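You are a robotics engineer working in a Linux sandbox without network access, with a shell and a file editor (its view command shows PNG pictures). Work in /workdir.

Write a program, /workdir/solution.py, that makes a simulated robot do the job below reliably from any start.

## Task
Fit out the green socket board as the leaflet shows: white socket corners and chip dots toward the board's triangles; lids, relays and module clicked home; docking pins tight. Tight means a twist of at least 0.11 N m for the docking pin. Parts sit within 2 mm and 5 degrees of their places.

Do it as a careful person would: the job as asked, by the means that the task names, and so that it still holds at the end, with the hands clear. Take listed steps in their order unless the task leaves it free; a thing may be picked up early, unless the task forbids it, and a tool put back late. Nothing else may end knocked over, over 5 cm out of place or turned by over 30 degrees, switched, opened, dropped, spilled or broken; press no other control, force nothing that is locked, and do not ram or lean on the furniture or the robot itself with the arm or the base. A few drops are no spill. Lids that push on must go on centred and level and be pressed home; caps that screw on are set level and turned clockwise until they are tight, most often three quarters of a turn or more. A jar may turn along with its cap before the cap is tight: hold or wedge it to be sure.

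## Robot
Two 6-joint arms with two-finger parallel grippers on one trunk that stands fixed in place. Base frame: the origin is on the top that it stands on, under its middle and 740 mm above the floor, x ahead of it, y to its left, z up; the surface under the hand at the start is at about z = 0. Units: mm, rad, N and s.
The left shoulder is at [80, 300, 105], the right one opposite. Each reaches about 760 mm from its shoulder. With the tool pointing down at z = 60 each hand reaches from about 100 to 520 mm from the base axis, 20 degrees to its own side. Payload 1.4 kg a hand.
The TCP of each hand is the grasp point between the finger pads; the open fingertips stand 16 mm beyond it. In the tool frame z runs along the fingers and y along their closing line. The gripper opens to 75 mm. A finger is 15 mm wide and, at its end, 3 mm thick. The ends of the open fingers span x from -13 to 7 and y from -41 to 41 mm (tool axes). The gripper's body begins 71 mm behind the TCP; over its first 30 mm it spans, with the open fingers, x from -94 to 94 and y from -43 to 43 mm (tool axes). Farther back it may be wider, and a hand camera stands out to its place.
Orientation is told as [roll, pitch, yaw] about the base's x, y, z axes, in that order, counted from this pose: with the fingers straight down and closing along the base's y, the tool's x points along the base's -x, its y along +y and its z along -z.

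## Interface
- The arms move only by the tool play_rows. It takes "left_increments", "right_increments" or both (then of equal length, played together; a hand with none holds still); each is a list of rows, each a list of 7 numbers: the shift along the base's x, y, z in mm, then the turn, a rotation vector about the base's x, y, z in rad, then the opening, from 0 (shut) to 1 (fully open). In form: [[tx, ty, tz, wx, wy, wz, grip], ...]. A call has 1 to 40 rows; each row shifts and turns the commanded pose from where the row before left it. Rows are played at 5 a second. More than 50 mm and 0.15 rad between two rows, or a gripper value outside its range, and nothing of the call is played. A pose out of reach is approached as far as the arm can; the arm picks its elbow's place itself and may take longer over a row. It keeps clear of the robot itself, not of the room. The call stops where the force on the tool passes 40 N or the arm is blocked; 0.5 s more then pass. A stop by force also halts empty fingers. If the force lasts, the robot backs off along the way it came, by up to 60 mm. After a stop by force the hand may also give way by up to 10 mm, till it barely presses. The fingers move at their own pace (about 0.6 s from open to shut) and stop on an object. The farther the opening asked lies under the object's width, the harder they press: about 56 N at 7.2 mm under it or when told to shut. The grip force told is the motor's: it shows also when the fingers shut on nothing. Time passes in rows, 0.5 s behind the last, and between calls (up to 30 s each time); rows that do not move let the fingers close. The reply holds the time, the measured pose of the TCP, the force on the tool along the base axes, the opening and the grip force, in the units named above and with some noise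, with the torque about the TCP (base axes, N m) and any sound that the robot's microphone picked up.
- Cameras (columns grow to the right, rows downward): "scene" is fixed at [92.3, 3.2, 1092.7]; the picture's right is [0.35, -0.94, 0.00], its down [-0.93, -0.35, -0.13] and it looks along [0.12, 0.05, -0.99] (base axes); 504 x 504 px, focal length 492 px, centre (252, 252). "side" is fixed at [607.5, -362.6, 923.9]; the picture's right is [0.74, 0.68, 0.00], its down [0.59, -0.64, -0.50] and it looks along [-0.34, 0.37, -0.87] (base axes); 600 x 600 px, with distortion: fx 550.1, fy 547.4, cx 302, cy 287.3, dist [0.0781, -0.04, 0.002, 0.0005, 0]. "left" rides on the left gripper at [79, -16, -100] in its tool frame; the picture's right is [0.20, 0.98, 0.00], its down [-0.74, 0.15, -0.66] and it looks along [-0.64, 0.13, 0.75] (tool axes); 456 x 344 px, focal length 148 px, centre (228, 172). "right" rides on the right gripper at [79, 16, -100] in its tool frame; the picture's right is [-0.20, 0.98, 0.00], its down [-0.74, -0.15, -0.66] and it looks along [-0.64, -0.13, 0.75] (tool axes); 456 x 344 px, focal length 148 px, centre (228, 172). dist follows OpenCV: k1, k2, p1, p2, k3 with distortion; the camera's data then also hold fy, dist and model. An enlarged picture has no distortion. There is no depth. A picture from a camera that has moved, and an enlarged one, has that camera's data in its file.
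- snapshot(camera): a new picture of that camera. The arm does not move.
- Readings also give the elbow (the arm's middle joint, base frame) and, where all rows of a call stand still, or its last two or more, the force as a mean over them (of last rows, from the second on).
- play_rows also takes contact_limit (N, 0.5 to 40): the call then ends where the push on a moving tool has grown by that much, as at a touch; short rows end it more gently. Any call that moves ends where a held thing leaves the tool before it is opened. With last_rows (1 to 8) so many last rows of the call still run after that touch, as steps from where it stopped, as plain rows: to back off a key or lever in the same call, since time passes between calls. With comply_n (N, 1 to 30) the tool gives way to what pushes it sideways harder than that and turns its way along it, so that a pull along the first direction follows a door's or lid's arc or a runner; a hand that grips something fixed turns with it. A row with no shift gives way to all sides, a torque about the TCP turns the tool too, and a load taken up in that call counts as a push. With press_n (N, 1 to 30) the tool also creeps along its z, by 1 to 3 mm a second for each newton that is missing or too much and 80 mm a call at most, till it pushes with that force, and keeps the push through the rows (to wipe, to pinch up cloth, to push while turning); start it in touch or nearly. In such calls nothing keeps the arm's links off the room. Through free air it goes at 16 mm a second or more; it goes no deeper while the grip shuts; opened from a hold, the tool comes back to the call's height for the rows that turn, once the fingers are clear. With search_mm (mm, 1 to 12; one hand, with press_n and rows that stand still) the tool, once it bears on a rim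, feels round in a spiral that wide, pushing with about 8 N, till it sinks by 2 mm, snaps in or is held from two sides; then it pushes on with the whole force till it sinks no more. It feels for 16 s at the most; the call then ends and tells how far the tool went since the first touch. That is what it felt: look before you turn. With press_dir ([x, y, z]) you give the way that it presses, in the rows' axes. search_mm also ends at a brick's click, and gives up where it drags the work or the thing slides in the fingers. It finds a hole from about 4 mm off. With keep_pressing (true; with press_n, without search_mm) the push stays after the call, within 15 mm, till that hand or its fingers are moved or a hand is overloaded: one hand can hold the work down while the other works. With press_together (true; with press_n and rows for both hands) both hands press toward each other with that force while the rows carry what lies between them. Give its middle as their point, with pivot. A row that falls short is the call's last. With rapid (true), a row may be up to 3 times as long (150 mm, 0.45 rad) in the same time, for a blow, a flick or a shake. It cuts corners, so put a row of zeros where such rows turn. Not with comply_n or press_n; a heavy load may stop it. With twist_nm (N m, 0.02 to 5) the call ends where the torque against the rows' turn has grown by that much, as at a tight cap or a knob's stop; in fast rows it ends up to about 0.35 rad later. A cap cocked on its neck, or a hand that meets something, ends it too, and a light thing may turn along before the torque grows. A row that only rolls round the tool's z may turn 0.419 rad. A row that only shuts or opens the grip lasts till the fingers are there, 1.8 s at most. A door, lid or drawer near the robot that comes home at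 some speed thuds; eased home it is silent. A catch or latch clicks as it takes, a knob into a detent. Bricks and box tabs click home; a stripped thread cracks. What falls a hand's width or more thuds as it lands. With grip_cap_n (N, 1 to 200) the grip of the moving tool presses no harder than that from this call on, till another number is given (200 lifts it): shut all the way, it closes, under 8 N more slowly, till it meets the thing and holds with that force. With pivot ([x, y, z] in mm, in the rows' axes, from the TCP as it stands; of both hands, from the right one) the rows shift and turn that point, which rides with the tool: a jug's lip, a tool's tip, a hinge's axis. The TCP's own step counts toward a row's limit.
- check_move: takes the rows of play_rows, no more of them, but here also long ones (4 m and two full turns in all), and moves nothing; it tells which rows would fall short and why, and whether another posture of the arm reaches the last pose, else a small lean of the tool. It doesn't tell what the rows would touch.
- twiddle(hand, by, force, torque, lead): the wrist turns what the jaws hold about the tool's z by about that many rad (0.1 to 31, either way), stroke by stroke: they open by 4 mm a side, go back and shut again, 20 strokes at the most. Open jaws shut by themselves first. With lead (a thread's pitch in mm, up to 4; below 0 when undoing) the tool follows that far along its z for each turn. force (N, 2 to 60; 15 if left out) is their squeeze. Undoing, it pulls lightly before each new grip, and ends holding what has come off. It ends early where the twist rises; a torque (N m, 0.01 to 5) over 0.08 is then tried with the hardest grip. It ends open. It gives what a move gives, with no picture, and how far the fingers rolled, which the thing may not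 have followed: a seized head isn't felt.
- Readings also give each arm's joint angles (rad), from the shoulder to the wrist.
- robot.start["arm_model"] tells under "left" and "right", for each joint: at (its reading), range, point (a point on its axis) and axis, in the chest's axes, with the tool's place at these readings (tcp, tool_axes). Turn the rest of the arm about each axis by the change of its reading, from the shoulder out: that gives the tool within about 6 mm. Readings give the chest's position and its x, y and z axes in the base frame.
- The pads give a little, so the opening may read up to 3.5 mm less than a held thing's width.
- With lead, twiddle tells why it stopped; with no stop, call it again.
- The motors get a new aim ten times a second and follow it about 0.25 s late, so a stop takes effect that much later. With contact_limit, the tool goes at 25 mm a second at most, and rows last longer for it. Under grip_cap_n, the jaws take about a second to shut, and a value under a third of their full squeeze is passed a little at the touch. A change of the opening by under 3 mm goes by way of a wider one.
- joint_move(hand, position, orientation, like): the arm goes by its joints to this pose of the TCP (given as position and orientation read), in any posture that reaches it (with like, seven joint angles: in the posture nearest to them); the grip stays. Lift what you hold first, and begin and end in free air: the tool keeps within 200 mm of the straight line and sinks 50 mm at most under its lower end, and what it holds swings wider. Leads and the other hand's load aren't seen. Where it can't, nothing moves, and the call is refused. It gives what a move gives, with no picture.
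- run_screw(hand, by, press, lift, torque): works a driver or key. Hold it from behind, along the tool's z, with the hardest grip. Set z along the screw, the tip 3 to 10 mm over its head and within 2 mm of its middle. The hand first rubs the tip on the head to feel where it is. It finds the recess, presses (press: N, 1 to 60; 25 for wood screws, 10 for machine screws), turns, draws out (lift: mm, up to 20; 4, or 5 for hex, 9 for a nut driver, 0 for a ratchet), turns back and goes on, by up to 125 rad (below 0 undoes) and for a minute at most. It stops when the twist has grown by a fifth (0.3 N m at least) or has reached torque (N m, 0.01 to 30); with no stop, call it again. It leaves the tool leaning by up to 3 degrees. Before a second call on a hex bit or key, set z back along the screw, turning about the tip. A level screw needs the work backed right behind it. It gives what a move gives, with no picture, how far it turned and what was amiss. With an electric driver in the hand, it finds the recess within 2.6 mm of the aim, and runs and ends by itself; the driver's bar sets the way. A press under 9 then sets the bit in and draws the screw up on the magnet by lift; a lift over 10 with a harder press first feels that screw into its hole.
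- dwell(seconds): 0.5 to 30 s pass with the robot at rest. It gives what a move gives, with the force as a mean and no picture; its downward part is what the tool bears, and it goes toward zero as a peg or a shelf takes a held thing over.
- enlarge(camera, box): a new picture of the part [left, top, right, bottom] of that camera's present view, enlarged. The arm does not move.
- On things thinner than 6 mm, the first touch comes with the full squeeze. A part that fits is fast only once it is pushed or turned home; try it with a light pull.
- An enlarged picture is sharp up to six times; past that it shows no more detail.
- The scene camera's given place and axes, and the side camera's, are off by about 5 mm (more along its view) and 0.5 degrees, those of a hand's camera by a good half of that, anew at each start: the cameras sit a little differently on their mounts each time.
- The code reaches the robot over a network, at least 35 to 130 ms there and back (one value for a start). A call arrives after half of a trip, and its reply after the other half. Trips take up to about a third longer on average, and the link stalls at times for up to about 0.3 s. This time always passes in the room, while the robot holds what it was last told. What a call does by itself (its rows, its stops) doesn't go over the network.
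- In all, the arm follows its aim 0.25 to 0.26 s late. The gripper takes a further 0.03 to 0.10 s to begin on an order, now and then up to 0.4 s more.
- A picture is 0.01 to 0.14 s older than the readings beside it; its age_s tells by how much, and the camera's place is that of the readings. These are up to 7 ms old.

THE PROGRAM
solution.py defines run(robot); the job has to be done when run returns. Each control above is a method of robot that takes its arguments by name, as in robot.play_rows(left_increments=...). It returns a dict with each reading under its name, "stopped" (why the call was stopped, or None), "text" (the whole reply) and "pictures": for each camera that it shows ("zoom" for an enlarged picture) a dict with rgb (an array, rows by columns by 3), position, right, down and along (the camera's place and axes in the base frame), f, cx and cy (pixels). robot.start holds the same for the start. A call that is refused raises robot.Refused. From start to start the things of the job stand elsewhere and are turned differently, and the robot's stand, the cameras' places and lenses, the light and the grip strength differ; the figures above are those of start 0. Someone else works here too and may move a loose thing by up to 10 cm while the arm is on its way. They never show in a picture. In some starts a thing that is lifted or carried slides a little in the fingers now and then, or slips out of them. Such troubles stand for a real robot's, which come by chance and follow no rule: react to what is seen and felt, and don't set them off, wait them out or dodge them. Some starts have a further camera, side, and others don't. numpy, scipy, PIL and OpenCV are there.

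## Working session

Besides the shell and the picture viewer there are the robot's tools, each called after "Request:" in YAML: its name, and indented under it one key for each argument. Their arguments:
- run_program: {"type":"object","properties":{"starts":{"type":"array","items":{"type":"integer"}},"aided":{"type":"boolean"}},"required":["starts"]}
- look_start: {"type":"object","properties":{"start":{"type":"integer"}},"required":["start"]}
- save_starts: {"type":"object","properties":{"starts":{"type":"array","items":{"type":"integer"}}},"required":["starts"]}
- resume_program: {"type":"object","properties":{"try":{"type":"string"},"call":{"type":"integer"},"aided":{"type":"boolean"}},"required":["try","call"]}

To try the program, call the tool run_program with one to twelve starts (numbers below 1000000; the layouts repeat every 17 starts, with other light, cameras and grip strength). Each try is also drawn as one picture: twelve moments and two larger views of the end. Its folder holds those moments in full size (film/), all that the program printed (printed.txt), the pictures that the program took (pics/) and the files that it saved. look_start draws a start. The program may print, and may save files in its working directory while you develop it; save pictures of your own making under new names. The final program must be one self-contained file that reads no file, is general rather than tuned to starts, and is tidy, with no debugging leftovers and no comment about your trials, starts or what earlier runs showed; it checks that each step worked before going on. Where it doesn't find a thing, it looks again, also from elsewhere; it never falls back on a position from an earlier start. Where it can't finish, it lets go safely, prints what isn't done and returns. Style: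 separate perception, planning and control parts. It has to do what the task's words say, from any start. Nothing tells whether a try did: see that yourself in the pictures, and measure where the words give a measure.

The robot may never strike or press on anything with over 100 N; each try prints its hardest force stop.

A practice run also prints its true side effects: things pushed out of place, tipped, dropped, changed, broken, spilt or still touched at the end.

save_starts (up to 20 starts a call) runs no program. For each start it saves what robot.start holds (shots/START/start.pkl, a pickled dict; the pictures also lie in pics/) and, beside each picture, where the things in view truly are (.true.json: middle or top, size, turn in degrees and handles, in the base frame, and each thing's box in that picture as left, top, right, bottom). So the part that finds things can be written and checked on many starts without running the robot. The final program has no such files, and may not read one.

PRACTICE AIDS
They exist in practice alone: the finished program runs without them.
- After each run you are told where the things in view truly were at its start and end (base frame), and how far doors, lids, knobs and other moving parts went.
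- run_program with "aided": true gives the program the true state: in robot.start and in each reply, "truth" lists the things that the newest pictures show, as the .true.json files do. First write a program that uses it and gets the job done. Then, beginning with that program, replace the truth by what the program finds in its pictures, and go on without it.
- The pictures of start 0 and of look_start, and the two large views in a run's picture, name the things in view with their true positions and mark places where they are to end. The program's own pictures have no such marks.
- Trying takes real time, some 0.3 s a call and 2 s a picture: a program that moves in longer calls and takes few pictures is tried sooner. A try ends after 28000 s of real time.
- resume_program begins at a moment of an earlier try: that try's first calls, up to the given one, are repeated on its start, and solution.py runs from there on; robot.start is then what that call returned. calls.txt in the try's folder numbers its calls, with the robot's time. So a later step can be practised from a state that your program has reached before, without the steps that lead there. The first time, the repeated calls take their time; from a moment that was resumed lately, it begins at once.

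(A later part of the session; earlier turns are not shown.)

Request:
run_program:
  starts: [0,2,3,4,5,6,7,8]

```text
start 0: the program ran to its end; ended at 63 s after 62 calls; force stops 0; side effects: none; picture: runs/007_start0/film.png
truly, at the start (base frame, mm): test socket middle [490.0, 48.0, 8.0], turned 68.0 degrees; set-up chip middle [305.0, -132.0, 23.0], turned -180.0 degrees; heat sink middle [498.0, 192.0, 14.0], turned -33.0 degrees; test socket middle [321.0, 342.0, 8.0], turned -106.0 degrees; set-up chip middle [305.0, -204.0, 23.0], turned -90.0 degrees; heat sink middle [534.0, 399.0, 14.0], turned -66.0 degrees; socket lid middle [200.0, 9.0, 9.0], turned 153.0 degrees; docking pin middle [141.0, 128.0, 26.0], turned -175.0 degrees; socket lid middle [457.0, 368.0, 9.0], turned -122.0 degrees; docking pin middle [177.0, -191.0, 26.0], turned 22.0 degrees; plug-in relay middle [483.0, -130.0, 16.0], turned 135.0 degrees; plug-in relay middle [562.0, -244.0, 16.0], turned 65.0 degrees; plug-in relay middle [500.0, -44.0, 16.0], turned -81.0 degrees; plug-in relay middle [277.0, -61.0, 11.0], turned 100.0 degrees; memory module middle [498.0, -205.0, 6.0], turned 94.0 degrees; relay and chip board middle [365.0, -168.0, 11.0], turned -90.0 degrees
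truly, at the end (base frame, mm): test socket middle [490.0, 48.0, 8.0], turned 68.0 degrees; set-up chip middle [305.0, -132.0, 23.0], turned -180.0 degrees; heat sink middle [498.0, 192.0, 14.0], turned -33.0 degrees; test socket middle [321.0, 342.0, 8.0], turned -106.0 degrees; set-up chip middle [305.0, -204.0, 23.0], turned -90.0 degrees; heat sink middle [534.0, 399.0, 14.0], turned -66.0 degrees; socket lid middle [200.0, 9.0, 9.0], turned 153.0 degrees; docking pin middle [141.0, 128.0, 26.0], turned -175.0 degrees; socket lid middle [457.0, 368.0, 9.0], turned -122.0 degrees; docking pin middle [177.0, -191.0, 26.0], turned 22.0 degrees; plug-in relay middle [483.0, -130.0, 16.0], turned 135.0 degrees; plug-in relay middle [562.0, -244.0, 16.0], turned 65.0 degrees; plug-in relay middle [500.0, -44.0, 16.0], turned -81.0 degrees; plug-in relay middle [277.0, -61.0, 11.0], turned 100.0 degrees; memory module middle [498.0, -205.0, 6.0], turned 94.0 degrees; suction cup middle [329.0, 495.0, 21.0], turned -90.0 degrees
board [363.7  65.7  -8.7] 0.8 2.5
left fingers 0.59 [ 1.3 -0.9 -1. ] right fingers 0.55 [0.1 1.  1.1] 
 left 0.72(10.2 1.5 0.7s) 0.81(2.7 0.5 0.4s) 0.79(2.4 0.3 0.6s) 0.81(0.5 0.2 0.4s) 0.80(1.6 0.3 0.5s) 0.82(0.7 0.3 0.5s) 
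 right 0.73(4.9 1.6 0.6s) 0.80(1.3 0.9 0.6s) 0.79(2.1 0.3 0.8s) 0.80(1.2 0.2 0.4s) 0.78(1.5 0.4 0.5s) 0.80(0.7 0.2 0.5s) 
board [365.5  73.7] -89.18

start 2: the program ran to its end; ended at 68 s after 62 calls; force stops 0; side effects: none; picture: runs/007_start2/film.png
truly, at the start (base frame, mm): test socket middle [174.0, 380.0, 8.0], turned -153.0 degrees; set-up chip middle [255.0, -182.0, 23.0], turned 180.0 degrees; heat sink middle [187.0, 119.0, 14.0], turned 151.0 degrees; test socket middle [159.0, 21.0, 8.0], turned -45.0 degrees; set-up chip middle [255.0, -254.0, 23.0], turned -90.0 degrees; heat sink middle [416.0, 201.0, 14.0], turned 33.0 degrees; socket lid middle [141.0, 199.0, 9.0], turned 66.0 degrees; docking pin middle [379.0, -375.0, 26.0], turned -169.0 degrees; socket lid middle [287.0, 203.0, 9.0], turned -94.0 degrees; docking pin middle [155.0, -45.0, 26.0], turned -167.0 degrees; plug-in relay middle [174.0, -108.0, 16.0], turned 65.0 degrees; plug-in relay middle [133.0, -129.0, 16.0], turned 95.0 degrees; plug-in relay middle [470.0, -70.0, 16.0], turned -138.0 degrees; plug-in relay middle [456.0, 26.0, 16.0], turned 177.0 degrees; memory module middle [463.0, -149.0, 6.0], turned -163.0 degrees; relay and chip board middle [315.0, -218.0, 11.0], turned -90.0 degrees
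truly, at the end (base frame, mm): test socket middle [174.0, 380.0, 8.0], turned -153.0 degrees; set-up chip middle [255.0, -182.0, 23.0], turned 180.0 degrees; heat sink middle [187.0, 119.0, 14.0], turned 151.0 degrees; test socket middle [159.0, 21.0, 8.0], turned -45.0 degrees; set-up chip middle [255.0, -254.0, 23.0], turned -90.0 degrees; heat sink middle [416.0, 201.0, 14.0], turned 33.0 degrees; socket lid middle [141.0, 199.0, 9.0], turned 66.0 degrees; docking pin middle [379.0, -375.0, 26.0], turned -169.0 degrees; socket lid middle [287.0, 203.0, 9.0], turned -94.0 degrees; docking pin middle [155.0, -45.0, 26.0], turned -167.0 degrees; plug-in relay middle [174.0, -108.0, 16.0], turned 65.0 degrees; plug-in relay middle [133.0, -129.0, 16.0], turned 95.0 degrees; plug-in relay middle [470.0, -70.0, 16.0], turned -138.0 degrees; plug-in relay middle [456.0, 26.0, 16.0], turned 177.0 degrees; memory module middle [463.0, -149.0, 6.0], turned -163.0 degrees; suction cup middle [279.0, 445.0, 21.0], turned -90.0 degrees
board [320.1  26.7   5.4] 0.82 2.7
left fingers 0.57 [ 0.2 -1.9  2.6] right fingers 0.56 [ 1.1 -3.1 -1. ] 
 left 0.73(12.4 3.0 0.7s) 0.80(4.1 0.5 0.5s) 0.78(1.8 0.3 0.5s) 0.81(0.9 0.4 0.4s) 0.78(2.3 0.2 0.9s) 0.82(1.4 0.3 0.6s) 
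 right 0.75(23.1 3.8 0.7s) 0.83(3.9 0.5 0.5s) 0.80(2.9 0.5 0.4s) 0.83(1.1 0.3 0.4s) 0.77(1.4 0.3 0.4s) 0.81(1.4 0.2 0.4s) 
board [320.7  12. ] -91.65

start 3: the program ran to its end; ended at 64 s after 62 calls; force stops 0; side effects: none; picture: runs/007_start3/film.png
truly, at the start (base frame, mm): test socket middle [215.0, 147.0, 8.0], turned -22.0 degrees; set-up chip middle [306.0, -225.0, 23.0], turned 180.0 degrees; heat sink middle [421.0, 165.0, 14.0], turned 13.0 degrees; test socket middle [100.0, 159.0, 8.0], turned -138.0 degrees; set-up chip middle [306.0, -297.0, 23.0], turned -90.0 degrees; heat sink middle [470.0, 239.0, 14.0], turned -176.0 degrees; socket lid middle [256.0, 324.0, 9.0], turned 87.0 degrees; docking pin middle [212.0, 20.0, 26.0], turned 20.0 degrees; socket lid middle [303.0, 197.0, 9.0], turned -13.0 degrees; docking pin middle [232.0, -284.0, 26.0], turned 135.0 degrees; plug-in relay middle [395.0, -450.0, 16.0], turned 170.0 degrees; plug-in relay middle [481.0, 174.0, 16.0], turned -52.0 degrees; plug-in relay middle [444.0, -383.0, 16.0], turned 79.0 degrees; plug-in relay middle [479.0, -2.0, 16.0], turned -49.0 degrees; memory module middle [339.0, -399.0, 6.0], turned -60.0 degrees; relay and chip board middle [366.0, -261.0, 11.0], turned -90.0 degrees
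truly, at the end (base frame, mm): test socket middle [215.0, 147.0, 8.0], turned -22.0 degrees; set-up chip middle [306.0, -225.0, 23.0], turned 180.0 degrees; heat sink middle [421.0, 165.0, 14.0], turned 13.0 degrees; test socket middle [100.0, 159.0, 8.0], turned -138.0 degrees; set-up chip middle [306.0, -297.0, 23.0], turned -90.0 degrees; heat sink middle [470.0, 239.0, 14.0], turned -176.0 degrees; socket lid middle [256.0, 324.0, 9.0], turned 87.0 degrees; docking pin middle [212.0, 20.0, 26.0], turned 20.0 degrees; socket lid middle [303.0, 197.0, 9.0], turned -13.0 degrees; docking pin middle [232.0, -284.0, 26.0], turned 135.0 degrees; plug-in relay middle [395.0, -450.0, 16.0], turned 170.0 degrees; plug-in relay middle [481.0, 174.0, 16.0], turned -52.0 degrees; plug-in relay middle [444.0, -383.0, 16.0], turned 79.0 degrees; plug-in relay middle [479.0, -2.0, 16.0], turned -49.0 degrees; memory module middle [339.0, -399.0, 6.0], turned -60.0 degrees; suction cup middle [329.0, 395.0, 21.0], turned -90.0 degrees
board [370.6 -27.9  -5.7] 0.79 3.0
left fingers 0.59 [0.2 0.3 0.2] right fingers 0.56 [-1.5  0.8  0.1] 
 left 0.76(17.6 2.9 0.7s) 0.83(2.7 0.5 0.4s) 0.82(3.6 0.3 0.4s) 0.83(0.7 0.3 0.5s) 0.83(3.6 0.4 0.4s) 0.87(1.8 0.5 0.4s) 
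 right 0.65(9.4 3.0 1.2s) 0.72(1.6 0.1 0.9s) 0.70(1.0 0.1 0.6s) 0.71(1.2 0.2 0.4s) 0.69(0.6 0.2 0.6s) 0.70(0.7 0.1 0.4s) 
board [363.3 -29.6] -89.89

start 4: the program ran to its end; ended at 67 s after 62 calls; force stops 0; side effects: none; picture: runs/007_start4/film.png
truly, at the start (base frame, mm): test socket middle [354.0, 211.0, 8.0], turned -66.0 degrees; set-up chip middle [292.0, -212.0, 23.0], turned -176.0 degrees; heat sink middle [440.0, 198.0, 14.0], turned -80.0 degrees; test socket middle [144.0, 147.0, 8.0], turned 27.0 degrees; set-up chip middle [297.0, -284.0, 23.0], turned -86.0 degrees; heat sink middle [210.0, 333.0, 14.0], turned -3.0 degrees; socket lid middle [243.0, 162.0, 9.0], turned 70.0 degrees; docking pin middle [349.0, -371.0, 26.0], turned -36.0 degrees; socket lid middle [382.0, 302.0, 9.0], turned 93.0 degrees; docking pin middle [548.0, -359.0, 26.0], turned -29.0 degrees; plug-in relay middle [180.0, -355.0, 16.0], turned -48.0 degrees; plug-in relay middle [497.0, -252.0, 16.0], turned 59.0 degrees; plug-in relay middle [175.0, 6.0, 16.0], turned -23.0 degrees; plug-in relay middle [178.0, -308.0, 16.0], turned -25.0 degrees; memory module middle [208.0, -183.0, 6.0], turned -89.0 degrees; thumb nut middle [381.0, 395.0, 17.0], turned -90.0 degrees
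truly, at the end (base frame, mm): test socket middle [354.0, 211.0, 8.0], turned -66.0 degrees; set-up chip middle [292.0, -212.0, 23.0], turned -176.0 degrees; heat sink middle [440.0, 198.0, 14.0], turned -80.0 degrees; test socket middle [144.0, 147.0, 8.0], turned 27.0 degrees; set-up chip middle [297.0, -284.0, 23.0], turned -86.0 degrees; heat sink middle [210.0, 333.0, 14.0], turned -3.0 degrees; socket lid middle [243.0, 162.0, 9.0], turned 70.0 degrees; docking pin middle [349.0, -371.0, 26.0], turned -36.0 degrees; socket lid middle [382.0, 302.0, 9.0], turned 93.0 degrees; docking pin middle [548.0, -359.0, 26.0], turned -29.0 degrees; plug-in relay middle [180.0, -355.0, 16.0], turned -48.0 degrees; plug-in relay middle [497.0, -252.0, 16.0], turned 59.0 degrees; plug-in relay middle [175.0, 6.0, 16.0], turned -23.0 degrees; plug-in relay middle [178.0, -308.0, 16.0], turned -25.0 degrees; memory module middle [208.0, -183.0, 6.0], turned -89.0 degrees; suction cup middle [329.0, 395.0, 21.0], turned -90.0 degrees
board [354.2 -25.4   1.3] 0.85 1.8
left fingers 0.53 [ 2.8 -0.9  1.2] right fingers 0.55 [-2.6  1.4  2.8] 
 left 0.62(32.7 4.1 0.8s) 0.71(3.5 0.5 0.8s) 0.69(1.7 0.7 1.2s) 0.71(0.6 0.3 0.5s) 0.72(2.3 0.3 0.9s) 0.74(1.2 0.3 0.8s) 
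 right 0.76(18.0 2.9 0.7s) 0.85(1.6 0.6 0.4s) 0.81(2.4 0.4 0.4s) 0.83(1.5 0.4 0.9s) 0.81(1.8 0.2 0.7s) 0.80(1.0 0.2 0.7s) 
board [358.1 -28.2] -89.41

start 5: the program ran to its end; ended at 65 s after 62 calls; force stops 0; side effects: none; picture: runs/007_start5/film.png
truly, at the start (base frame, mm): test socket middle [114.0, 38.0, 8.0], turned 25.0 degrees; set-up chip middle [255.0, -182.0, 23.0], turned 180.0 degrees; heat sink middle [47.0, 154.0, 14.0], turned -43.0 degrees; test socket middle [220.0, 203.0, 8.0], turned 51.0 degrees; set-up chip middle [255.0, -254.0, 23.0], turned -90.0 degrees; heat sink middle [183.0, 348.0, 14.0], turned 138.0 degrees; socket lid middle [386.0, 212.0, 9.0], turned -126.0 degrees; docking pin middle [451.0, 47.0, 26.0], turned -124.0 degrees; socket lid middle [400.0, 351.0, 9.0], turned 81.0 degrees; docking pin middle [445.0, -92.0, 26.0], turned -43.0 degrees; plug-in relay middle [421.0, -32.0, 16.0], turned 48.0 degrees; plug-in relay middle [470.0, -166.0, 16.0], turned 101.0 degrees; plug-in relay middle [465.0, -42.0, 16.0], turned -103.0 degrees; plug-in relay middle [179.0, -280.0, 16.0], turned -149.0 degrees; memory module middle [380.0, -117.0, 6.0], turned 12.0 degrees; relay and chip board middle [315.0, -218.0, 11.0], turned -90.0 degrees
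truly, at the end (base frame, mm): test socket middle [114.0, 38.0, 8.0], turned 25.0 degrees; set-up chip middle [255.0, -182.0, 23.0], turned 180.0 degrees; heat sink middle [47.0, 154.0, 14.0], turned -43.0 degrees; test socket middle [220.0, 203.0, 8.0], turned 51.0 degrees; set-up chip middle [255.0, -254.0, 23.0], turned -90.0 degrees; heat sink middle [183.0, 348.0, 14.0], turned 138.0 degrees; socket lid middle [386.0, 212.0, 9.0], turned -126.0 degrees; docking pin middle [451.0, 47.0, 26.0], turned -124.0 degrees; socket lid middle [400.0, 351.0, 9.0], turned 81.0 degrees; docking pin middle [445.0, -92.0, 26.0], turned -43.0 degrees; plug-in relay middle [421.0, -32.0, 16.0], turned 48.0 degrees; plug-in relay middle [470.0, -166.0, 16.0], turned 101.0 degrees; plug-in relay middle [465.0, -42.0, 16.0], turned -103.0 degrees; plug-in relay middle [179.0, -280.0, 16.0], turned -149.0 degrees; memory module middle [380.0, -117.0, 6.0], turned 12.0 degrees; suction cup middle [279.0, 445.0, 21.0], turned -90.0 degrees
board [ 3.102e+02  1.210e+01 -3.000e-01] 0.84 2.0
left fingers 0.55 [ 3.9 -0.1  0.2] right fingers 0.57 [ 5.   0.  -2.2] 
 left 0.66(18.3 2.3 1.0s) 0.72(3.4 0.7 0.4s) 0.71(2.8 0.3 0.3s) 0.72(0.9 0.6 0.3s) 0.71(2.5 0.4 0.9s) 0.72(1.8 0.3 1.0s) 
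 right 0.72(16.2 2.1 0.7s) 0.80(2.3 0.4 0.9s) 0.78(3.4 0.7 0.8s) 0.79(0.6 0.2 0.4s) 0.76(1.6 0.6 1.3s) 0.79(1.0 0.4 0.6s) 
board [317.7  13.9] -91.42

start 6: the program ran to its end; ended at 63 s after 62 calls; force stops 0; side effects: none; picture: runs/007_start6/film.png
truly, at the start (base frame, mm): test socket middle [489.0, -29.0, 8.0], turned -89.0 degrees; set-up chip middle [318.0, -212.0, 23.0], turned -178.0 degrees; heat sink middle [367.0, 201.0, 14.0], turned -25.0 degrees; test socket middle [342.0, 317.0, 8.0], turned -156.0 degrees; set-up chip middle [320.0, -284.0, 23.0], turned -88.0 degrees; heat sink middle [116.0, 118.0, 14.0], turned 117.0 degrees; socket lid middle [284.0, 192.0, 9.0], turned -88.0 degrees; docking pin middle [197.0, -58.0, 26.0], turned -154.0 degrees; socket lid middle [477.0, 348.0, 9.0], turned -176.0 degrees; docking pin middle [160.0, -188.0, 26.0], turned 31.0 degrees; plug-in relay middle [221.0, -293.0, 16.0], turned 154.0 degrees; plug-in relay middle [245.0, -127.0, 16.0], turned 140.0 degrees; plug-in relay middle [497.0, -105.0, 16.0], turned 159.0 degrees; plug-in relay middle [376.0, -362.0, 16.0], turned 64.0 degrees; memory module middle [506.0, -205.0, 6.0], turned -90.0 degrees; relay and chip board middle [379.0, -246.0, 11.0], turned -88.0 degrees
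truly, at the end (base frame, mm): test socket middle [489.0, -29.0, 8.0], turned -89.0 degrees; set-up chip middle [318.0, -212.0, 23.0], turned -178.0 degrees; heat sink middle [367.0, 201.0, 14.0], turned -25.0 degrees; test socket middle [342.0, 317.0, 8.0], turned -156.0 degrees; set-up chip middle [320.0, -284.0, 23.0], turned -88.0 degrees; heat sink middle [116.0, 118.0, 14.0], turned 117.0 degrees; socket lid middle [284.0, 192.0, 9.0], turned -88.0 degrees; docking pin middle [197.0, -58.0, 26.0], turned -154.0 degrees; socket lid middle [477.0, 348.0, 9.0], turned -176.0 degrees; docking pin middle [160.0, -188.0, 26.0], turned 31.0 degrees; plug-in relay middle [221.0, -293.0, 16.0], turned 154.0 degrees; plug-in relay middle [245.0, -127.0, 16.0], turned 140.0 degrees; plug-in relay middle [497.0, -105.0, 16.0], turned 159.0 degrees; plug-in relay middle [376.0, -362.0, 16.0], turned 64.0 degrees; memory module middle [506.0, -205.0, 6.0], turned -90.0 degrees; suction cup middle [329.0, 395.0, 21.0], turned -90.0 degrees
board [360.  -22.1  -9.3] 0.82 2.7
left fingers 0.58 [-2.9 -0.9  2.2] right fingers 0.56 [ 2.5 -0.6 -1. ] 
 left 0.67(7.8 3.4 0.8s) 0.74(4.6 0.8 0.5s) 0.72(1.3 0.3 0.4s) 0.74(0.8 0.4 0.8s) 0.73(2.5 0.1 0.5s) 0.76(1.3 0.3 0.4s) 
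 right 0.75(17.5 3.7 2.1s) 0.81(5.6 0.6 0.4s) 0.79(2.4 0.4 0.5s) 0.82(1.8 0.4 0.4s) 0.78(2.0 0.4 0.5s) 0.80(1.0 0.3 0.4s) 
board [366.9 -40. ] -92.18

start 7: the program ran to its end; ended at 64 s after 62 calls; force stops 0; side effects: none; picture: runs/007_start7/film.png
truly, at the start (base frame, mm): test socket middle [391.0, 247.0, 8.0], turned -110.0 degrees; set-up chip middle [305.0, -132.0, 23.0], turned 180.0 degrees; heat sink middle [457.0, 397.0, 14.0], turned -77.0 degrees; test socket middle [271.0, 320.0, 8.0], turned -150.0 degrees; set-up chip middle [305.0, -204.0, 23.0], turned -90.0 degrees; heat sink middle [497.0, 30.0, 14.0], turned 170.0 degrees; socket lid middle [496.0, 176.0, 9.0], turned -60.0 degrees; docking pin middle [219.0, 22.0, 26.0], turned 112.0 degrees; socket lid middle [188.0, 136.0, 9.0], turned -129.0 degrees; docking pin middle [192.0, -221.0, 26.0], turned 170.0 degrees; plug-in relay middle [233.0, 70.0, 16.0], turned -107.0 degrees; plug-in relay middle [479.0, -34.0, 16.0], turned 26.0 degrees; plug-in relay middle [480.0, -81.0, 16.0], turned 127.0 degrees; plug-in relay middle [544.0, -214.0, 16.0], turned 94.0 degrees; memory module middle [222.0, -60.0, 6.0], turned -32.0 degrees; relay and chip board middle [365.0, -168.0, 11.0], turned -90.0 degrees
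truly, at the end (base frame, mm): test socket middle [391.0, 247.0, 8.0], turned -110.0 degrees; set-up chip middle [305.0, -132.0, 23.0], turned 180.0 degrees; heat sink middle [457.0, 397.0, 14.0], turned -77.0 degrees; test socket middle [271.0, 320.0, 8.0], turned -150.0 degrees; set-up chip middle [305.0, -204.0, 23.0], turned -90.0 degrees; heat sink middle [497.0, 30.0, 14.0], turned 170.0 degrees; socket lid middle [496.0, 176.0, 9.0], turned -60.0 degrees; docking pin middle [219.0, 22.0, 26.0], turned 112.0 degrees; socket lid middle [188.0, 136.0, 9.0], turned -129.0 degrees; docking pin middle [192.0, -221.0, 26.0], turned 170.0 degrees; plug-in relay middle [233.0, 70.0, 16.0], turned -107.0 degrees; plug-in relay middle [479.0, -34.0, 16.0], turned 26.0 degrees; plug-in relay middle [480.0, -81.0, 16.0], turned 127.0 degrees; plug-in relay middle [544.0, -214.0, 16.0], turned 94.0 degrees; memory module middle [222.0, -60.0, 6.0], turned -32.0 degrees; suction cup middle [329.0, 495.0, 21.0], turned -90.0 degrees
board [354.7  69.1  10.6] 0.8 2.5
left fingers 0.59 [ 0.1 -1.4 -0.5] right fingers 0.56 [-6.4  0.6  5.4] 
 left 0.65(10.3 2.7 0.6s) 0.73(3.0 0.6 0.5s) 0.72(2.5 0.6 1.0s) 0.75(0.5 0.3 0.8s) 0.72(2.0 0.5 0.8s) 0.75(0.5 0.2 0.8s) 
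 right 0.72(18.7 5.0 1.0s) 0.79(1.3 0.7 0.7s) 0.77(3.2 0.7 0.4s) 0.76(1.4 0.4 0.5s) 0.74(2.0 0.4 1.2s) 0.77(1.1 0.3 0.6s) 
board [370.6  79.5] -88.36

start 8: the program ran to its end; ended at 65 s after 62 calls; force stops 0; side effects: none; picture: runs/007_start8/film.png
truly, at the start (base frame, mm): test socket middle [218.0, -96.0, 8.0], turned -9.0 degrees; set-up chip middle [196.0, -294.0, 23.0], turned -178.0 degrees; heat sink middle [494.0, -215.0, 14.0], turned 156.0 degrees; test socket middle [478.0, 234.0, 8.0], turned 172.0 degrees; set-up chip middle [198.0, -366.0, 23.0], turned -88.0 degrees; heat sink middle [66.0, 76.0, 14.0], turned -22.0 degrees; socket lid middle [418.0, 89.0, 9.0], turned 18.0 degrees; docking pin middle [161.0, -127.0, 26.0], turned -175.0 degrees; socket lid middle [351.0, 203.0, 9.0], turned -93.0 degrees; docking pin middle [475.0, -298.0, 26.0], turned 179.0 degrees; plug-in relay middle [255.0, -200.0, 16.0], turned -12.0 degrees; plug-in relay middle [217.0, -188.0, 16.0], turned -88.0 degrees; plug-in relay middle [491.0, -367.0, 16.0], turned 44.0 degrees; plug-in relay middle [124.0, -335.0, 8.0], turned 93.0 degrees; memory module middle [248.0, -419.0, 6.0], turned -90.0 degrees; thumb nut middle [381.0, 345.0, 17.0], turned -90.0 degrees
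truly, at the end (base frame, mm): test socket middle [218.0, -96.0, 8.0], turned -9.0 degrees; set-up chip middle [196.0, -294.0, 23.0], turned -178.0 degrees; heat sink middle [494.0, -215.0, 14.0], turned 156.0 degrees; test socket middle [478.0, 234.0, 8.0], turned 172.0 degrees; set-up chip middle [198.0, -366.0, 23.0], turned -88.0 degrees; heat sink middle [66.0, 76.0, 14.0], turned -22.0 degrees; socket lid middle [418.0, 89.0, 9.0], turned 18.0 degrees; docking pin middle [161.0, -127.0, 26.0], turned -175.0 degrees; socket lid middle [351.0, 203.0, 9.0], turned -93.0 degrees; docking pin middle [475.0, -298.0, 26.0], turned 179.0 degrees; plug-in relay middle [255.0, -200.0, 16.0], turned -12.0 degrees; plug-in relay middle [217.0, -188.0, 16.0], turned -88.0 degrees; plug-in relay middle [491.0, -367.0, 16.0], turned 44.0 degrees; plug-in relay middle [124.0, -335.0, 8.0], turned 93.0 degrees; memory module middle [248.0, -419.0, 6.0], turned -90.0 degrees; suction cup middle [329.0, 345.0, 21.0], turned -90.0 degrees
board [362.3 -79.   -1.7] 0.79 2.5
left fingers 0.58 [-0.7  3.7  1. ] right fingers 0.51 [ 3.  -0.7 -4.8] 
 left 0.75(18.9 5.6 0.8s) 0.84(3.8 0.3 0.5s) 0.81(1.6 0.4 1.2s) 0.84(0.3 0.3 0.9s) 0.82(3.0 0.2 0.7s) 0.85(0.9 0.2 0.7s) 
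 right 0.67(11.8 2.2 0.8s) 0.76(1.2 0.5 0.3s) 0.73(2.6 0.7 0.4s) 0.75(1.3 0.3 1.1s) 0.71(1.6 0.3 0.4s) 0.73(1.4 0.5 0.5s) 
board [364.6 -74.8] -88.92
```

Request:
run_program:
  starts: [9,10,11,12,13,14,15,16]

```text
start 9: the program ran to its end; ended at 65 s after 62 calls; force stops 0; side effects: none; picture: runs/008_start9/film.png
truly, at the start (base frame, mm): test socket middle [124.0, -12.0, 8.0], turned -129.0 degrees; set-up chip middle [324.0, -235.0, 23.0], turned 175.0 degrees; heat sink middle [517.0, 313.0, 14.0], turned 148.0 degrees; test socket middle [245.0, 178.0, 8.0], turned -152.0 degrees; set-up chip middle [319.0, -307.0, 23.0], turned -95.0 degrees; heat sink middle [399.0, 293.0, 14.0], turned -88.0 degrees; socket lid middle [362.0, 184.0, 9.0], turned 138.0 degrees; docking pin middle [170.0, -251.0, 26.0], turned -15.0 degrees; socket lid middle [131.0, 172.0, 9.0], turned 40.0 degrees; docking pin middle [247.0, 86.0, 26.0], turned 70.0 degrees; plug-in relay middle [251.0, -151.0, 16.0], turned 24.0 degrees; plug-in relay middle [480.0, -122.0, 16.0], turned -100.0 degrees; plug-in relay middle [484.0, -4.0, 16.0], turned 28.0 degrees; plug-in relay middle [595.0, -244.0, 16.0], turned 58.0 degrees; memory module middle [153.0, -108.0, 6.0], turned -180.0 degrees; relay and chip board middle [381.0, -276.0, 11.0], turned -95.0 degrees
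truly, at the end (base frame, mm): test socket middle [124.0, -12.0, 8.0], turned -129.0 degrees; set-up chip middle [324.0, -235.0, 23.0], turned 175.0 degrees; heat sink middle [517.0, 313.0, 14.0], turned 148.0 degrees; test socket middle [245.0, 178.0, 8.0], turned -152.0 degrees; set-up chip middle [319.0, -307.0, 23.0], turned -95.0 degrees; heat sink middle [399.0, 293.0, 14.0], turned -88.0 degrees; socket lid middle [362.0, 184.0, 9.0], turned 138.0 degrees; docking pin middle [170.0, -251.0, 26.0], turned -15.0 degrees; socket lid middle [131.0, 172.0, 9.0], turned 40.0 degrees; docking pin middle [247.0, 86.0, 26.0], turned 70.0 degrees; plug-in relay middle [251.0, -151.0, 16.0], turned 24.0 degrees; plug-in relay middle [480.0, -122.0, 16.0], turned -100.0 degrees; plug-in relay middle [484.0, -4.0, 16.0], turned 28.0 degrees; plug-in relay middle [595.0, -244.0, 16.0], turned 58.0 degrees; memory module middle [153.0, -108.0, 6.0], turned -180.0 degrees; suction cup middle [329.0, 395.0, 21.0], turned -90.0 degrees
board [365.6 -17.   -8.8] 0.83 2.1
left fingers 0.55 [-5.   1.4  6.1] right fingers 0.55 [ 2.2 -0.8 -0.6] 
 left 0.75(9.7 3.1 0.7s) 0.84(3.6 0.7 0.4s) 0.82(2.3 0.1 0.3s) 0.84(0.3 0.4 0.4s) 0.83(2.7 0.2 0.4s) 0.86(1.1 0.3 0.4s) 
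 right 0.75(18.4 5.4 0.6s) 0.84(4.7 0.7 0.4s) 0.80(3.8 0.5 0.5s) 0.83(1.3 0.3 0.4s) 0.79(2.9 0.2 0.5s) 0.81(1.0 0.5 0.6s) 
board [360.9 -35.7] -91.53

start 10: the program ran to its end; ended at 64 s after 62 calls; force stops 0; side effects: none; picture: runs/008_start10/film.png
truly, at the start (base frame, mm): test socket middle [209.0, 5.0, 8.0], turned 175.0 degrees; set-up chip middle [305.0, -232.0, 23.0], turned 180.0 degrees; heat sink middle [483.0, -56.0, 14.0], turned -120.0 degrees; test socket middle [260.0, 213.0, 8.0], turned -70.0 degrees; set-up chip middle [305.0, -304.0, 23.0], turned -90.0 degrees; heat sink middle [528.0, 232.0, 14.0], turned -10.0 degrees; socket lid middle [456.0, 316.0, 9.0], turned 117.0 degrees; docking pin middle [503.0, -316.0, 26.0], turned -79.0 degrees; socket lid middle [421.0, 207.0, 9.0], turned 124.0 degrees; docking pin middle [382.0, -424.0, 26.0], turned -164.0 degrees; plug-in relay middle [249.0, -151.0, 16.0], turned 52.0 degrees; plug-in relay middle [472.0, 99.0, 16.0], turned -119.0 degrees; plug-in relay middle [507.0, -111.0, 16.0], turned -136.0 degrees; plug-in relay middle [182.0, -300.0, 16.0], turned -114.0 degrees; memory module middle [157.0, -201.0, 6.0], turned 82.0 degrees; relay and chip board middle [365.0, -268.0, 11.0], turned -90.0 degrees
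truly, at the end (base frame, mm): test socket middle [209.0, 5.0, 8.0], turned 175.0 degrees; set-up chip middle [305.0, -232.0, 23.0], turned 180.0 degrees; heat sink middle [483.0, -56.0, 14.0], turned -120.0 degrees; test socket middle [260.0, 213.0, 8.0], turned -70.0 degrees; set-up chip middle [305.0, -304.0, 23.0], turned -90.0 degrees; heat sink middle [528.0, 232.0, 14.0], turned -10.0 degrees; socket lid middle [456.0, 316.0, 9.0], turned 117.0 degrees; docking pin middle [503.0, -316.0, 26.0], turned -79.0 degrees; socket lid middle [421.0, 207.0, 9.0], turned 124.0 degrees; docking pin middle [382.0, -424.0, 26.0], turned -164.0 degrees; plug-in relay middle [249.0, -151.0, 16.0], turned 52.0 degrees; plug-in relay middle [472.0, 99.0, 16.0], turned -119.0 degrees; plug-in relay middle [507.0, -111.0, 16.0], turned -136.0 degrees; plug-in relay middle [182.0, -300.0, 16.0], turned -114.0 degrees; memory module middle [157.0, -201.0, 6.0], turned 82.0 degrees; suction cup middle [329.0, 395.0, 21.0], turned -90.0 degrees
board [365.6 -26.    0.7] 0.79 1.9
left fingers 0.56 [ 3.6  0.6 -0.1] right fingers 0.6 [ 2.4  2.5 -3.6] 
 left 0.70(23.7 3.2 0.8s) 0.77(3.0 0.5 0.4s) 0.75(1.6 0.6 0.3s) 0.77(0.3 0.3 1.0s) 0.77(2.4 0.1 0.4s) 0.79(1.4 0.3 1.2s) 
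 right 0.77(20.4 3.4 0.7s) 0.86(2.4 0.1 0.4s) 0.82(2.3 0.5 0.6s) 0.85(1.6 0.2 0.4s) 0.81(2.1 0.3 0.8s) 0.82(0.8 0.3 0.3s) 
board [354.1 -29.5] -89.93

start 11: the program ran to its end; ended at 61 s after 62 calls; force stops 0; side effects: none; picture: runs/008_start11/film.png
truly, at the start (base frame, mm): test socket middle [236.0, 339.0, 8.0], turned -16.0 degrees; set-up chip middle [217.0, -228.0, 23.0], turned 178.0 degrees; heat sink middle [396.0, 159.0, 14.0], turned 128.0 degrees; test socket middle [326.0, 259.0, 8.0], turned 177.0 degrees; set-up chip middle [214.0, -300.0, 23.0], turned -92.0 degrees; heat sink middle [301.0, 168.0, 14.0], turned -18.0 degrees; socket lid middle [459.0, 248.0, 9.0], turned 135.0 degrees; docking pin middle [186.0, -141.0, 26.0], turned 67.0 degrees; socket lid middle [199.0, 112.0, 9.0], turned 5.0 degrees; docking pin middle [246.0, -384.0, 10.0], turned -5.0 degrees; plug-in relay middle [477.0, -175.0, 16.0], turned -25.0 degrees; plug-in relay middle [487.0, -101.0, 16.0], turned -141.0 degrees; plug-in relay middle [350.0, -406.0, 16.0], turned -65.0 degrees; plug-in relay middle [447.0, -365.0, 16.0], turned -50.0 degrees; memory module middle [474.0, -227.0, 6.0], turned 49.0 degrees; thumb nut middle [381.0, 395.0, 17.0], turned -90.0 degrees
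truly, at the end (base frame, mm): test socket middle [236.0, 339.0, 8.0], turned -16.0 degrees; set-up chip middle [217.0, -228.0, 23.0], turned 178.0 degrees; heat sink middle [396.0, 159.0, 14.0], turned 128.0 degrees; test socket middle [326.0, 259.0, 8.0], turned 177.0 degrees; set-up chip middle [214.0, -300.0, 23.0], turned -92.0 degrees; heat sink middle [301.0, 168.0, 14.0], turned -18.0 degrees; socket lid middle [459.0, 248.0, 9.0], turned 135.0 degrees; docking pin middle [186.0, -141.0, 26.0], turned 67.0 degrees; socket lid middle [199.0, 112.0, 9.0], turned 5.0 degrees; docking pin middle [246.0, -384.0, 10.0], turned -5.0 degrees; plug-in relay middle [477.0, -175.0, 16.0], turned -25.0 degrees; plug-in relay middle [487.0, -101.0, 16.0], turned -141.0 degrees; plug-in relay middle [350.0, -406.0, 16.0], turned -65.0 degrees; plug-in relay middle [447.0, -365.0, 16.0], turned -50.0 degrees; memory module middle [474.0, -227.0, 6.0], turned 49.0 degrees; suction cup middle [329.0, 395.0, 21.0], turned -90.0 degrees
board [364.  -32.9   0.8] 0.75 2.5
left fingers 0.56 [-2.6  0.4  4.3] right fingers 0.55 [-0.6 -0.8  4.4] 
 left 0.68(12.5 4.5 0.6s) 0.77(3.5 0.7 0.4s) 0.74(3.3 0.5 0.7s) 0.76(1.0 0.3 0.3s) 0.76(3.0 0.2 0.5s) 0.79(1.5 0.3 0.6s) 
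 right 0.75(18.8 5.1 0.7s) 0.85(3.9 1.0 0.4s) 0.80(2.2 0.9 0.4s) 0.82(1.0 0.2 0.7s) 0.80(1.0 0.3 0.7s) 0.82(0.5 0.3 0.4s) 
board [369.6 -20.1] -88.24

start 12: the program ran to its end; ended at 64 s after 62 calls; force stops 0; side effects: none; picture: runs/008_start12/film.png
truly, at the start (base frame, mm): test socket middle [398.0, 138.0, 8.0], turned 65.0 degrees; set-up chip middle [209.0, -298.0, 23.0], turned 175.0 degrees; heat sink middle [204.0, 309.0, 14.0], turned -38.0 degrees; test socket middle [174.0, 115.0, 8.0], turned 83.0 degrees; set-up chip middle [202.0, -370.0, 23.0], turned -95.0 degrees; heat sink middle [260.0, 89.0, 14.0], turned 173.0 degrees; socket lid middle [178.0, -27.0, 9.0], turned 71.0 degrees; docking pin middle [430.0, -57.0, 26.0], turned 92.0 degrees; socket lid middle [482.0, 191.0, 9.0], turned 79.0 degrees; docking pin middle [291.0, -227.0, 26.0], turned 175.0 degrees; plug-in relay middle [49.0, -181.0, 16.0], turned 121.0 degrees; plug-in relay middle [427.0, -134.0, 16.0], turned -136.0 degrees; plug-in relay middle [160.0, -88.0, 16.0], turned -94.0 degrees; plug-in relay middle [426.0, -360.0, 16.0], turned 46.0 degrees; memory module middle [446.0, -276.0, 6.0], turned -168.0 degrees; thumb nut middle [331.0, 345.0, 17.0], turned -90.0 degrees
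truly, at the end (base frame, mm): test socket middle [398.0, 138.0, 8.0], turned 65.0 degrees; set-up chip middle [209.0, -298.0, 23.0], turned 175.0 degrees; heat sink middle [204.0, 309.0, 14.0], turned -38.0 degrees; test socket middle [174.0, 115.0, 8.0], turned 83.0 degrees; set-up chip middle [202.0, -370.0, 23.0], turned -95.0 degrees; heat sink middle [260.0, 89.0, 14.0], turned 173.0 degrees; socket lid middle [178.0, -27.0, 9.0], turned 71.0 degrees; docking pin middle [430.0, -57.0, 26.0], turned 92.0 degrees; socket lid middle [482.0, 191.0, 9.0], turned 79.0 degrees; docking pin middle [291.0, -227.0, 26.0], turned 175.0 degrees; plug-in relay middle [49.0, -181.0, 16.0], turned 121.0 degrees; plug-in relay middle [427.0, -134.0, 16.0], turned -136.0 degrees; plug-in relay middle [160.0, -88.0, 16.0], turned -94.0 degrees; plug-in relay middle [426.0, -360.0, 16.0], turned 46.0 degrees; memory module middle [446.0, -276.0, 6.0], turned -168.0 degrees; suction cup middle [279.0, 345.0, 21.0], turned -90.0 degrees
board [323.6 -89.8   2.4] 0.83 2.6
left fingers 0.56 [1.6 2.5 1.7] right fingers 0.57 [ 5.1  0.3 -3. ] 
 left 0.76(24.8 5.7 1.4s) 0.81(3.6 0.5 0.3s) 0.81(2.7 0.8 0.5s) 0.84(0.7 0.3 0.4s) 0.81(4.4 0.4 0.4s) 0.84(1.8 0.3 0.4s) 
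 right 0.76(22.6 2.9 1.4s) 0.84(3.2 0.7 0.8s) 0.80(3.8 0.9 0.4s) 0.82(0.6 0.3 0.5s) 0.81(1.9 0.4 0.4s) 0.80(1.1 0.5 0.3s) 
board [317.1 -72.1] -88.72

start 13: the program ran to its end; ended at 63 s after 62 calls; force stops 0; side effects: none; picture: runs/008_start13/film.png
truly, at the start (base frame, mm): test socket middle [228.0, 229.0, 8.0], turned 106.0 degrees; set-up chip middle [291.0, -115.0, 23.0], turned 175.0 degrees; heat sink middle [326.0, 245.0, 14.0], turned -88.0 degrees; test socket middle [201.0, 52.0, 8.0], turned -154.0 degrees; set-up chip middle [285.0, -187.0, 23.0], turned -95.0 degrees; heat sink middle [391.0, 229.0, 14.0], turned 24.0 degrees; socket lid middle [250.0, 337.0, 9.0], turned 68.0 degrees; docking pin middle [267.0, -45.0, 10.0], turned 170.0 degrees; socket lid middle [442.0, 335.0, 9.0], turned 76.0 degrees; docking pin middle [468.0, -243.0, 26.0], turned -43.0 degrees; plug-in relay middle [486.0, 147.0, 16.0], turned -25.0 degrees; plug-in relay middle [246.0, -40.0, 16.0], turned 97.0 degrees; plug-in relay middle [499.0, -122.0, 16.0], turned 97.0 degrees; plug-in relay middle [203.0, -214.0, 16.0], turned 171.0 degrees; memory module middle [612.0, -199.0, 6.0], turned -135.0 degrees; relay and chip board middle [348.0, -156.0, 11.0], turned -95.0 degrees
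truly, at the end (base frame, mm): test socket middle [228.0, 229.0, 8.0], turned 106.0 degrees; set-up chip middle [291.0, -115.0, 23.0], turned 175.0 degrees; heat sink middle [326.0, 245.0, 14.0], turned -88.0 degrees; test socket middle [201.0, 52.0, 8.0], turned -154.0 degrees; set-up chip middle [285.0, -187.0, 23.0], turned -95.0 degrees; heat sink middle [391.0, 229.0, 14.0], turned 24.0 degrees; socket lid middle [250.0, 337.0, 9.0], turned 68.0 degrees; docking pin middle [267.0, -45.0, 10.0], turned 170.0 degrees; socket lid middle [442.0, 335.0, 9.0], turned 76.0 degrees; docking pin middle [468.0, -243.0, 26.0], turned -43.0 degrees; plug-in relay middle [486.0, 147.0, 16.0], turned -25.0 degrees; plug-in relay middle [246.0, -40.0, 16.0], turned 97.0 degrees; plug-in relay middle [499.0, -122.0, 16.0], turned 97.0 degrees; plug-in relay middle [203.0, -214.0, 16.0], turned 171.0 degrees; memory module middle [612.0, -199.0, 6.0], turned -135.0 degrees; suction cup middle [329.0, 495.0, 21.0], turned -90.0 degrees
board [358.6  58.4  -1.5] 0.79 1.9
left fingers 0.6 [-2.6 -0.1  3.2] right fingers 0.55 [ 0.6  1.5 -0. ] 
 left 0.73(13.7 1.2 1.9s) 0.80(2.7 0.4 0.3s) 0.80(1.2 0.6 0.4s) 0.81(0.4 0.2 0.3s) 0.80(1.2 0.3 0.8s) 0.81(0.7 0.3 0.4s) 
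 right 0.66(29.3 4.1 1.0s) 0.74(1.2 0.5 0.5s) 0.74(2.2 0.2 0.4s) 0.75(1.3 0.3 0.4s) 0.71(1.7 0.1 0.6s) 0.73(1.1 0.2 0.3s) 
board [357.6  64.5] -90.9

start 14: the program ran to its end; ended at 65 s after 62 calls; force stops 0; side effects: none; picture: runs/008_start14/film.png
truly, at the start (base frame, mm): test socket middle [481.0, 275.0, 8.0], turned 140.0 degrees; set-up chip middle [255.0, -282.0, 23.0], turned 180.0 degrees; heat sink middle [401.0, 273.0, 14.0], turned -112.0 degrees; test socket middle [314.0, 170.0, 8.0], turned 168.0 degrees; set-up chip middle [255.0, -354.0, 23.0], turned -90.0 degrees; heat sink middle [302.0, 276.0, 14.0], turned 1.0 degrees; socket lid middle [169.0, 36.0, 9.0], turned -159.0 degrees; docking pin middle [193.0, -47.0, 26.0], turned 122.0 degrees; socket lid middle [399.0, 163.0, 9.0], turned 136.0 degrees; docking pin middle [445.0, -238.0, 26.0], turned -34.0 degrees; plug-in relay middle [178.0, -367.0, 16.0], turned -109.0 degrees; plug-in relay middle [453.0, 53.0, 16.0], turned 6.0 degrees; plug-in relay middle [433.0, -194.0, 16.0], turned 74.0 degrees; plug-in relay middle [245.0, -429.0, 16.0], turned -96.0 degrees; memory module middle [355.0, -219.0, 6.0], turned 28.0 degrees; thumb nut middle [331.0, 345.0, 17.0], turned -90.0 degrees
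truly, at the end (base frame, mm): test socket middle [481.0, 275.0, 8.0], turned 140.0 degrees; set-up chip middle [255.0, -282.0, 23.0], turned 180.0 degrees; heat sink middle [401.0, 273.0, 14.0], turned -112.0 degrees; test socket middle [314.0, 170.0, 8.0], turned 168.0 degrees; set-up chip middle [255.0, -354.0, 23.0], turned -90.0 degrees; heat sink middle [302.0, 276.0, 14.0], turned 1.0 degrees; socket lid middle [169.0, 36.0, 9.0], turned -159.0 degrees; docking pin middle [193.0, -47.0, 26.0], turned 122.0 degrees; socket lid middle [399.0, 163.0, 9.0], turned 136.0 degrees; docking pin middle [445.0, -238.0, 26.0], turned -34.0 degrees; plug-in relay middle [178.0, -367.0, 16.0], turned -109.0 degrees; plug-in relay middle [453.0, 53.0, 16.0], turned 6.0 degrees; plug-in relay middle [433.0, -194.0, 16.0], turned 74.0 degrees; plug-in relay middle [245.0, -429.0, 16.0], turned -96.0 degrees; memory module middle [355.0, -219.0, 6.0], turned 28.0 degrees; suction cup middle [279.0, 345.0, 21.0], turned -90.0 degrees
board [311.  -84.7 -14.5] 0.79 1.7
left fingers 0.53 [-0.1  0.7  1.6] right fingers 0.55 [ 1.3  1.5 -2. ] 
 left 0.71(10.6 3.7 0.9s) 0.78(3.1 0.5 0.5s) 0.76(1.9 0.7 0.4s) 0.79(0.5 0.2 0.9s) 0.77(3.1 0.6 0.5s) 0.79(1.3 0.4 0.7s) 
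 right 0.73(5.4 2.3 0.8s) 0.81(2.5 0.3 0.4s) 0.78(1.7 0.7 0.5s) 0.81(0.4 0.2 0.8s) 0.77(1.9 0.3 0.7s) 0.78(0.5 0.3 0.7s) 
board [315.6 -76.9] -89.85

start 15: the program ran to its end; ended at 61 s after 62 calls; force stops 0; side effects: none; picture: runs/008_start15/film.png
truly, at the start (base frame, mm): test socket middle [147.0, 235.0, 8.0], turned -134.0 degrees; set-up chip middle [276.0, -140.0, 23.0], turned -177.0 degrees; heat sink middle [232.0, 79.0, 14.0], turned -157.0 degrees; test socket middle [489.0, 157.0, 8.0], turned 161.0 degrees; set-up chip middle [280.0, -212.0, 23.0], turned -87.0 degrees; heat sink middle [211.0, 349.0, 14.0], turned -79.0 degrees; socket lid middle [490.0, 22.0, 9.0], turned 85.0 degrees; docking pin middle [247.0, 191.0, 26.0], turned 172.0 degrees; socket lid middle [438.0, 309.0, 9.0], turned -113.0 degrees; docking pin middle [376.0, -331.0, 26.0], turned 49.0 degrees; plug-in relay middle [308.0, -304.0, 16.0], turned -7.0 degrees; plug-in relay middle [157.0, 52.0, 16.0], turned -65.0 degrees; plug-in relay middle [407.0, -80.0, 16.0], turned 103.0 degrees; plug-in relay middle [479.0, -91.0, 16.0], turned 143.0 degrees; memory module middle [495.0, -157.0, 6.0], turned 111.0 degrees; relay and chip board middle [338.0, -173.0, 11.0], turned -87.0 degrees
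truly, at the end (base frame, mm): test socket middle [147.0, 235.0, 8.0], turned -134.0 degrees; set-up chip middle [276.0, -140.0, 23.0], turned -177.0 degrees; heat sink middle [232.0, 79.0, 14.0], turned -157.0 degrees; test socket middle [489.0, 157.0, 8.0], turned 161.0 degrees; set-up chip middle [280.0, -212.0, 23.0], turned -87.0 degrees; heat sink middle [211.0, 349.0, 14.0], turned -79.0 degrees; socket lid middle [490.0, 22.0, 9.0], turned 85.0 degrees; docking pin middle [247.0, 191.0, 26.0], turned 172.0 degrees; socket lid middle [438.0, 309.0, 9.0], turned -113.0 degrees; docking pin middle [376.0, -331.0, 26.0], turned 49.0 degrees; plug-in relay middle [308.0, -304.0, 16.0], turned -7.0 degrees; plug-in relay middle [157.0, 52.0, 16.0], turned -65.0 degrees; plug-in relay middle [407.0, -80.0, 16.0], turned 103.0 degrees; plug-in relay middle [479.0, -91.0, 16.0], turned 143.0 degrees; memory module middle [495.0, -157.0, 6.0], turned 111.0 degrees; relay and chip board middle [338.0, -173.0, 11.0], turned -87.0 degrees
board [363.6  72.6   0.7] 0.8 2.0
left fingers 0.59 [0.2 1.1 3.3] right fingers 0.54 [3.  0.5 5.2] 
 left 0.71(4.0 1.3 0.6s) 0.79(3.2 0.5 0.7s) 0.78(1.8 0.6 0.4s) 0.79(0.5 0.3 0.7s) 0.78(1.7 0.2 0.4s) 0.80(1.5 0.3 0.4s) 
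 right 0.72(7.5 1.9 0.8s) 0.80(1.2 0.1 0.7s) 0.80(1.4 0.2 1.0s) 0.81(1.3 0.2 0.4s) 0.77(0.9 0.4 0.4s) 0.78(1.0 0.2 0.3s) 
board [365.5  69.9] -90.39

start 16: the program ran to its end; ended at 62 s after 62 calls; force stops 0; side effects: none; picture: runs/008_start16/film.png
truly, at the start (base frame, mm): test socket middle [234.0, 24.0, 8.0], turned 68.0 degrees; set-up chip middle [305.0, -132.0, 23.0], turned -180.0 degrees; heat sink middle [284.0, 330.0, 14.0], turned -63.0 degrees; test socket middle [264.0, 252.0, 8.0], turned 104.0 degrees; set-up chip middle [305.0, -204.0, 23.0], turned -90.0 degrees; heat sink middle [427.0, 232.0, 14.0], turned 50.0 degrees; socket lid middle [152.0, 81.0, 9.0], turned -82.0 degrees; docking pin middle [482.0, -57.0, 26.0], turned -79.0 degrees; socket lid middle [244.0, 469.0, 9.0], turned 97.0 degrees; docking pin middle [172.0, -139.0, 26.0], turned 16.0 degrees; plug-in relay middle [114.0, -19.0, 16.0], turned 149.0 degrees; plug-in relay middle [213.0, -61.0, 16.0], turned 149.0 degrees; plug-in relay middle [558.0, -219.0, 16.0], turned 25.0 degrees; plug-in relay middle [227.0, -254.0, 16.0], turned 58.0 degrees; memory module middle [492.0, -99.0, 6.0], turned -67.0 degrees; relay and chip board middle [365.0, -168.0, 11.0], turned -90.0 degrees
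truly, at the end (base frame, mm): test socket middle [234.0, 24.0, 8.0], turned 68.0 degrees; set-up chip middle [305.0, -132.0, 23.0], turned -180.0 degrees; heat sink middle [284.0, 330.0, 14.0], turned -63.0 degrees; test socket middle [264.0, 252.0, 8.0], turned 104.0 degrees; set-up chip middle [305.0, -204.0, 23.0], turned -90.0 degrees; heat sink middle [427.0, 232.0, 14.0], turned 50.0 degrees; socket lid middle [152.0, 81.0, 9.0], turned -82.0 degrees; docking pin middle [482.0, -57.0, 26.0], turned -79.0 degrees; socket lid middle [244.0, 469.0, 9.0], turned 97.0 degrees; docking pin middle [172.0, -139.0, 26.0], turned 16.0 degrees; plug-in relay middle [114.0, -19.0, 16.0], turned 149.0 degrees; plug-in relay middle [213.0, -61.0, 16.0], turned 149.0 degrees; plug-in relay middle [558.0, -219.0, 16.0], turned 25.0 degrees; plug-in relay middle [227.0, -254.0, 16.0], turned 58.0 degrees; memory module middle [492.0, -99.0, 6.0], turned -67.0 degrees; suction cup middle [329.0, 495.0, 21.0], turned -90.0 degrees
board [354.8  64.4   1.1] 0.85 2.2
left fingers 0.61 [-2.1 -2.1  3.3] right fingers 0.56 [-2.5  2.5  1.5] 
 left 0.76(34.4 6.5 0.8s) 0.84(4.2 0.6 0.4s) 0.83(2.9 0.1 0.4s) 0.86(1.1 0.2 0.9s) 0.83(2.9 0.3 0.4s) 0.85(0.9 0.5 1.3s) 
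 right 0.69(32.0 4.0 1.2s) 0.78(2.0 0.6 0.4s) 0.77(3.6 0.5 0.4s) 0.77(1.2 0.2 0.8s) 0.74(2.5 0.1 0.8s) 0.74(1.9 0.2 0.8s) 
board [352.3  80.8] -88.18
```

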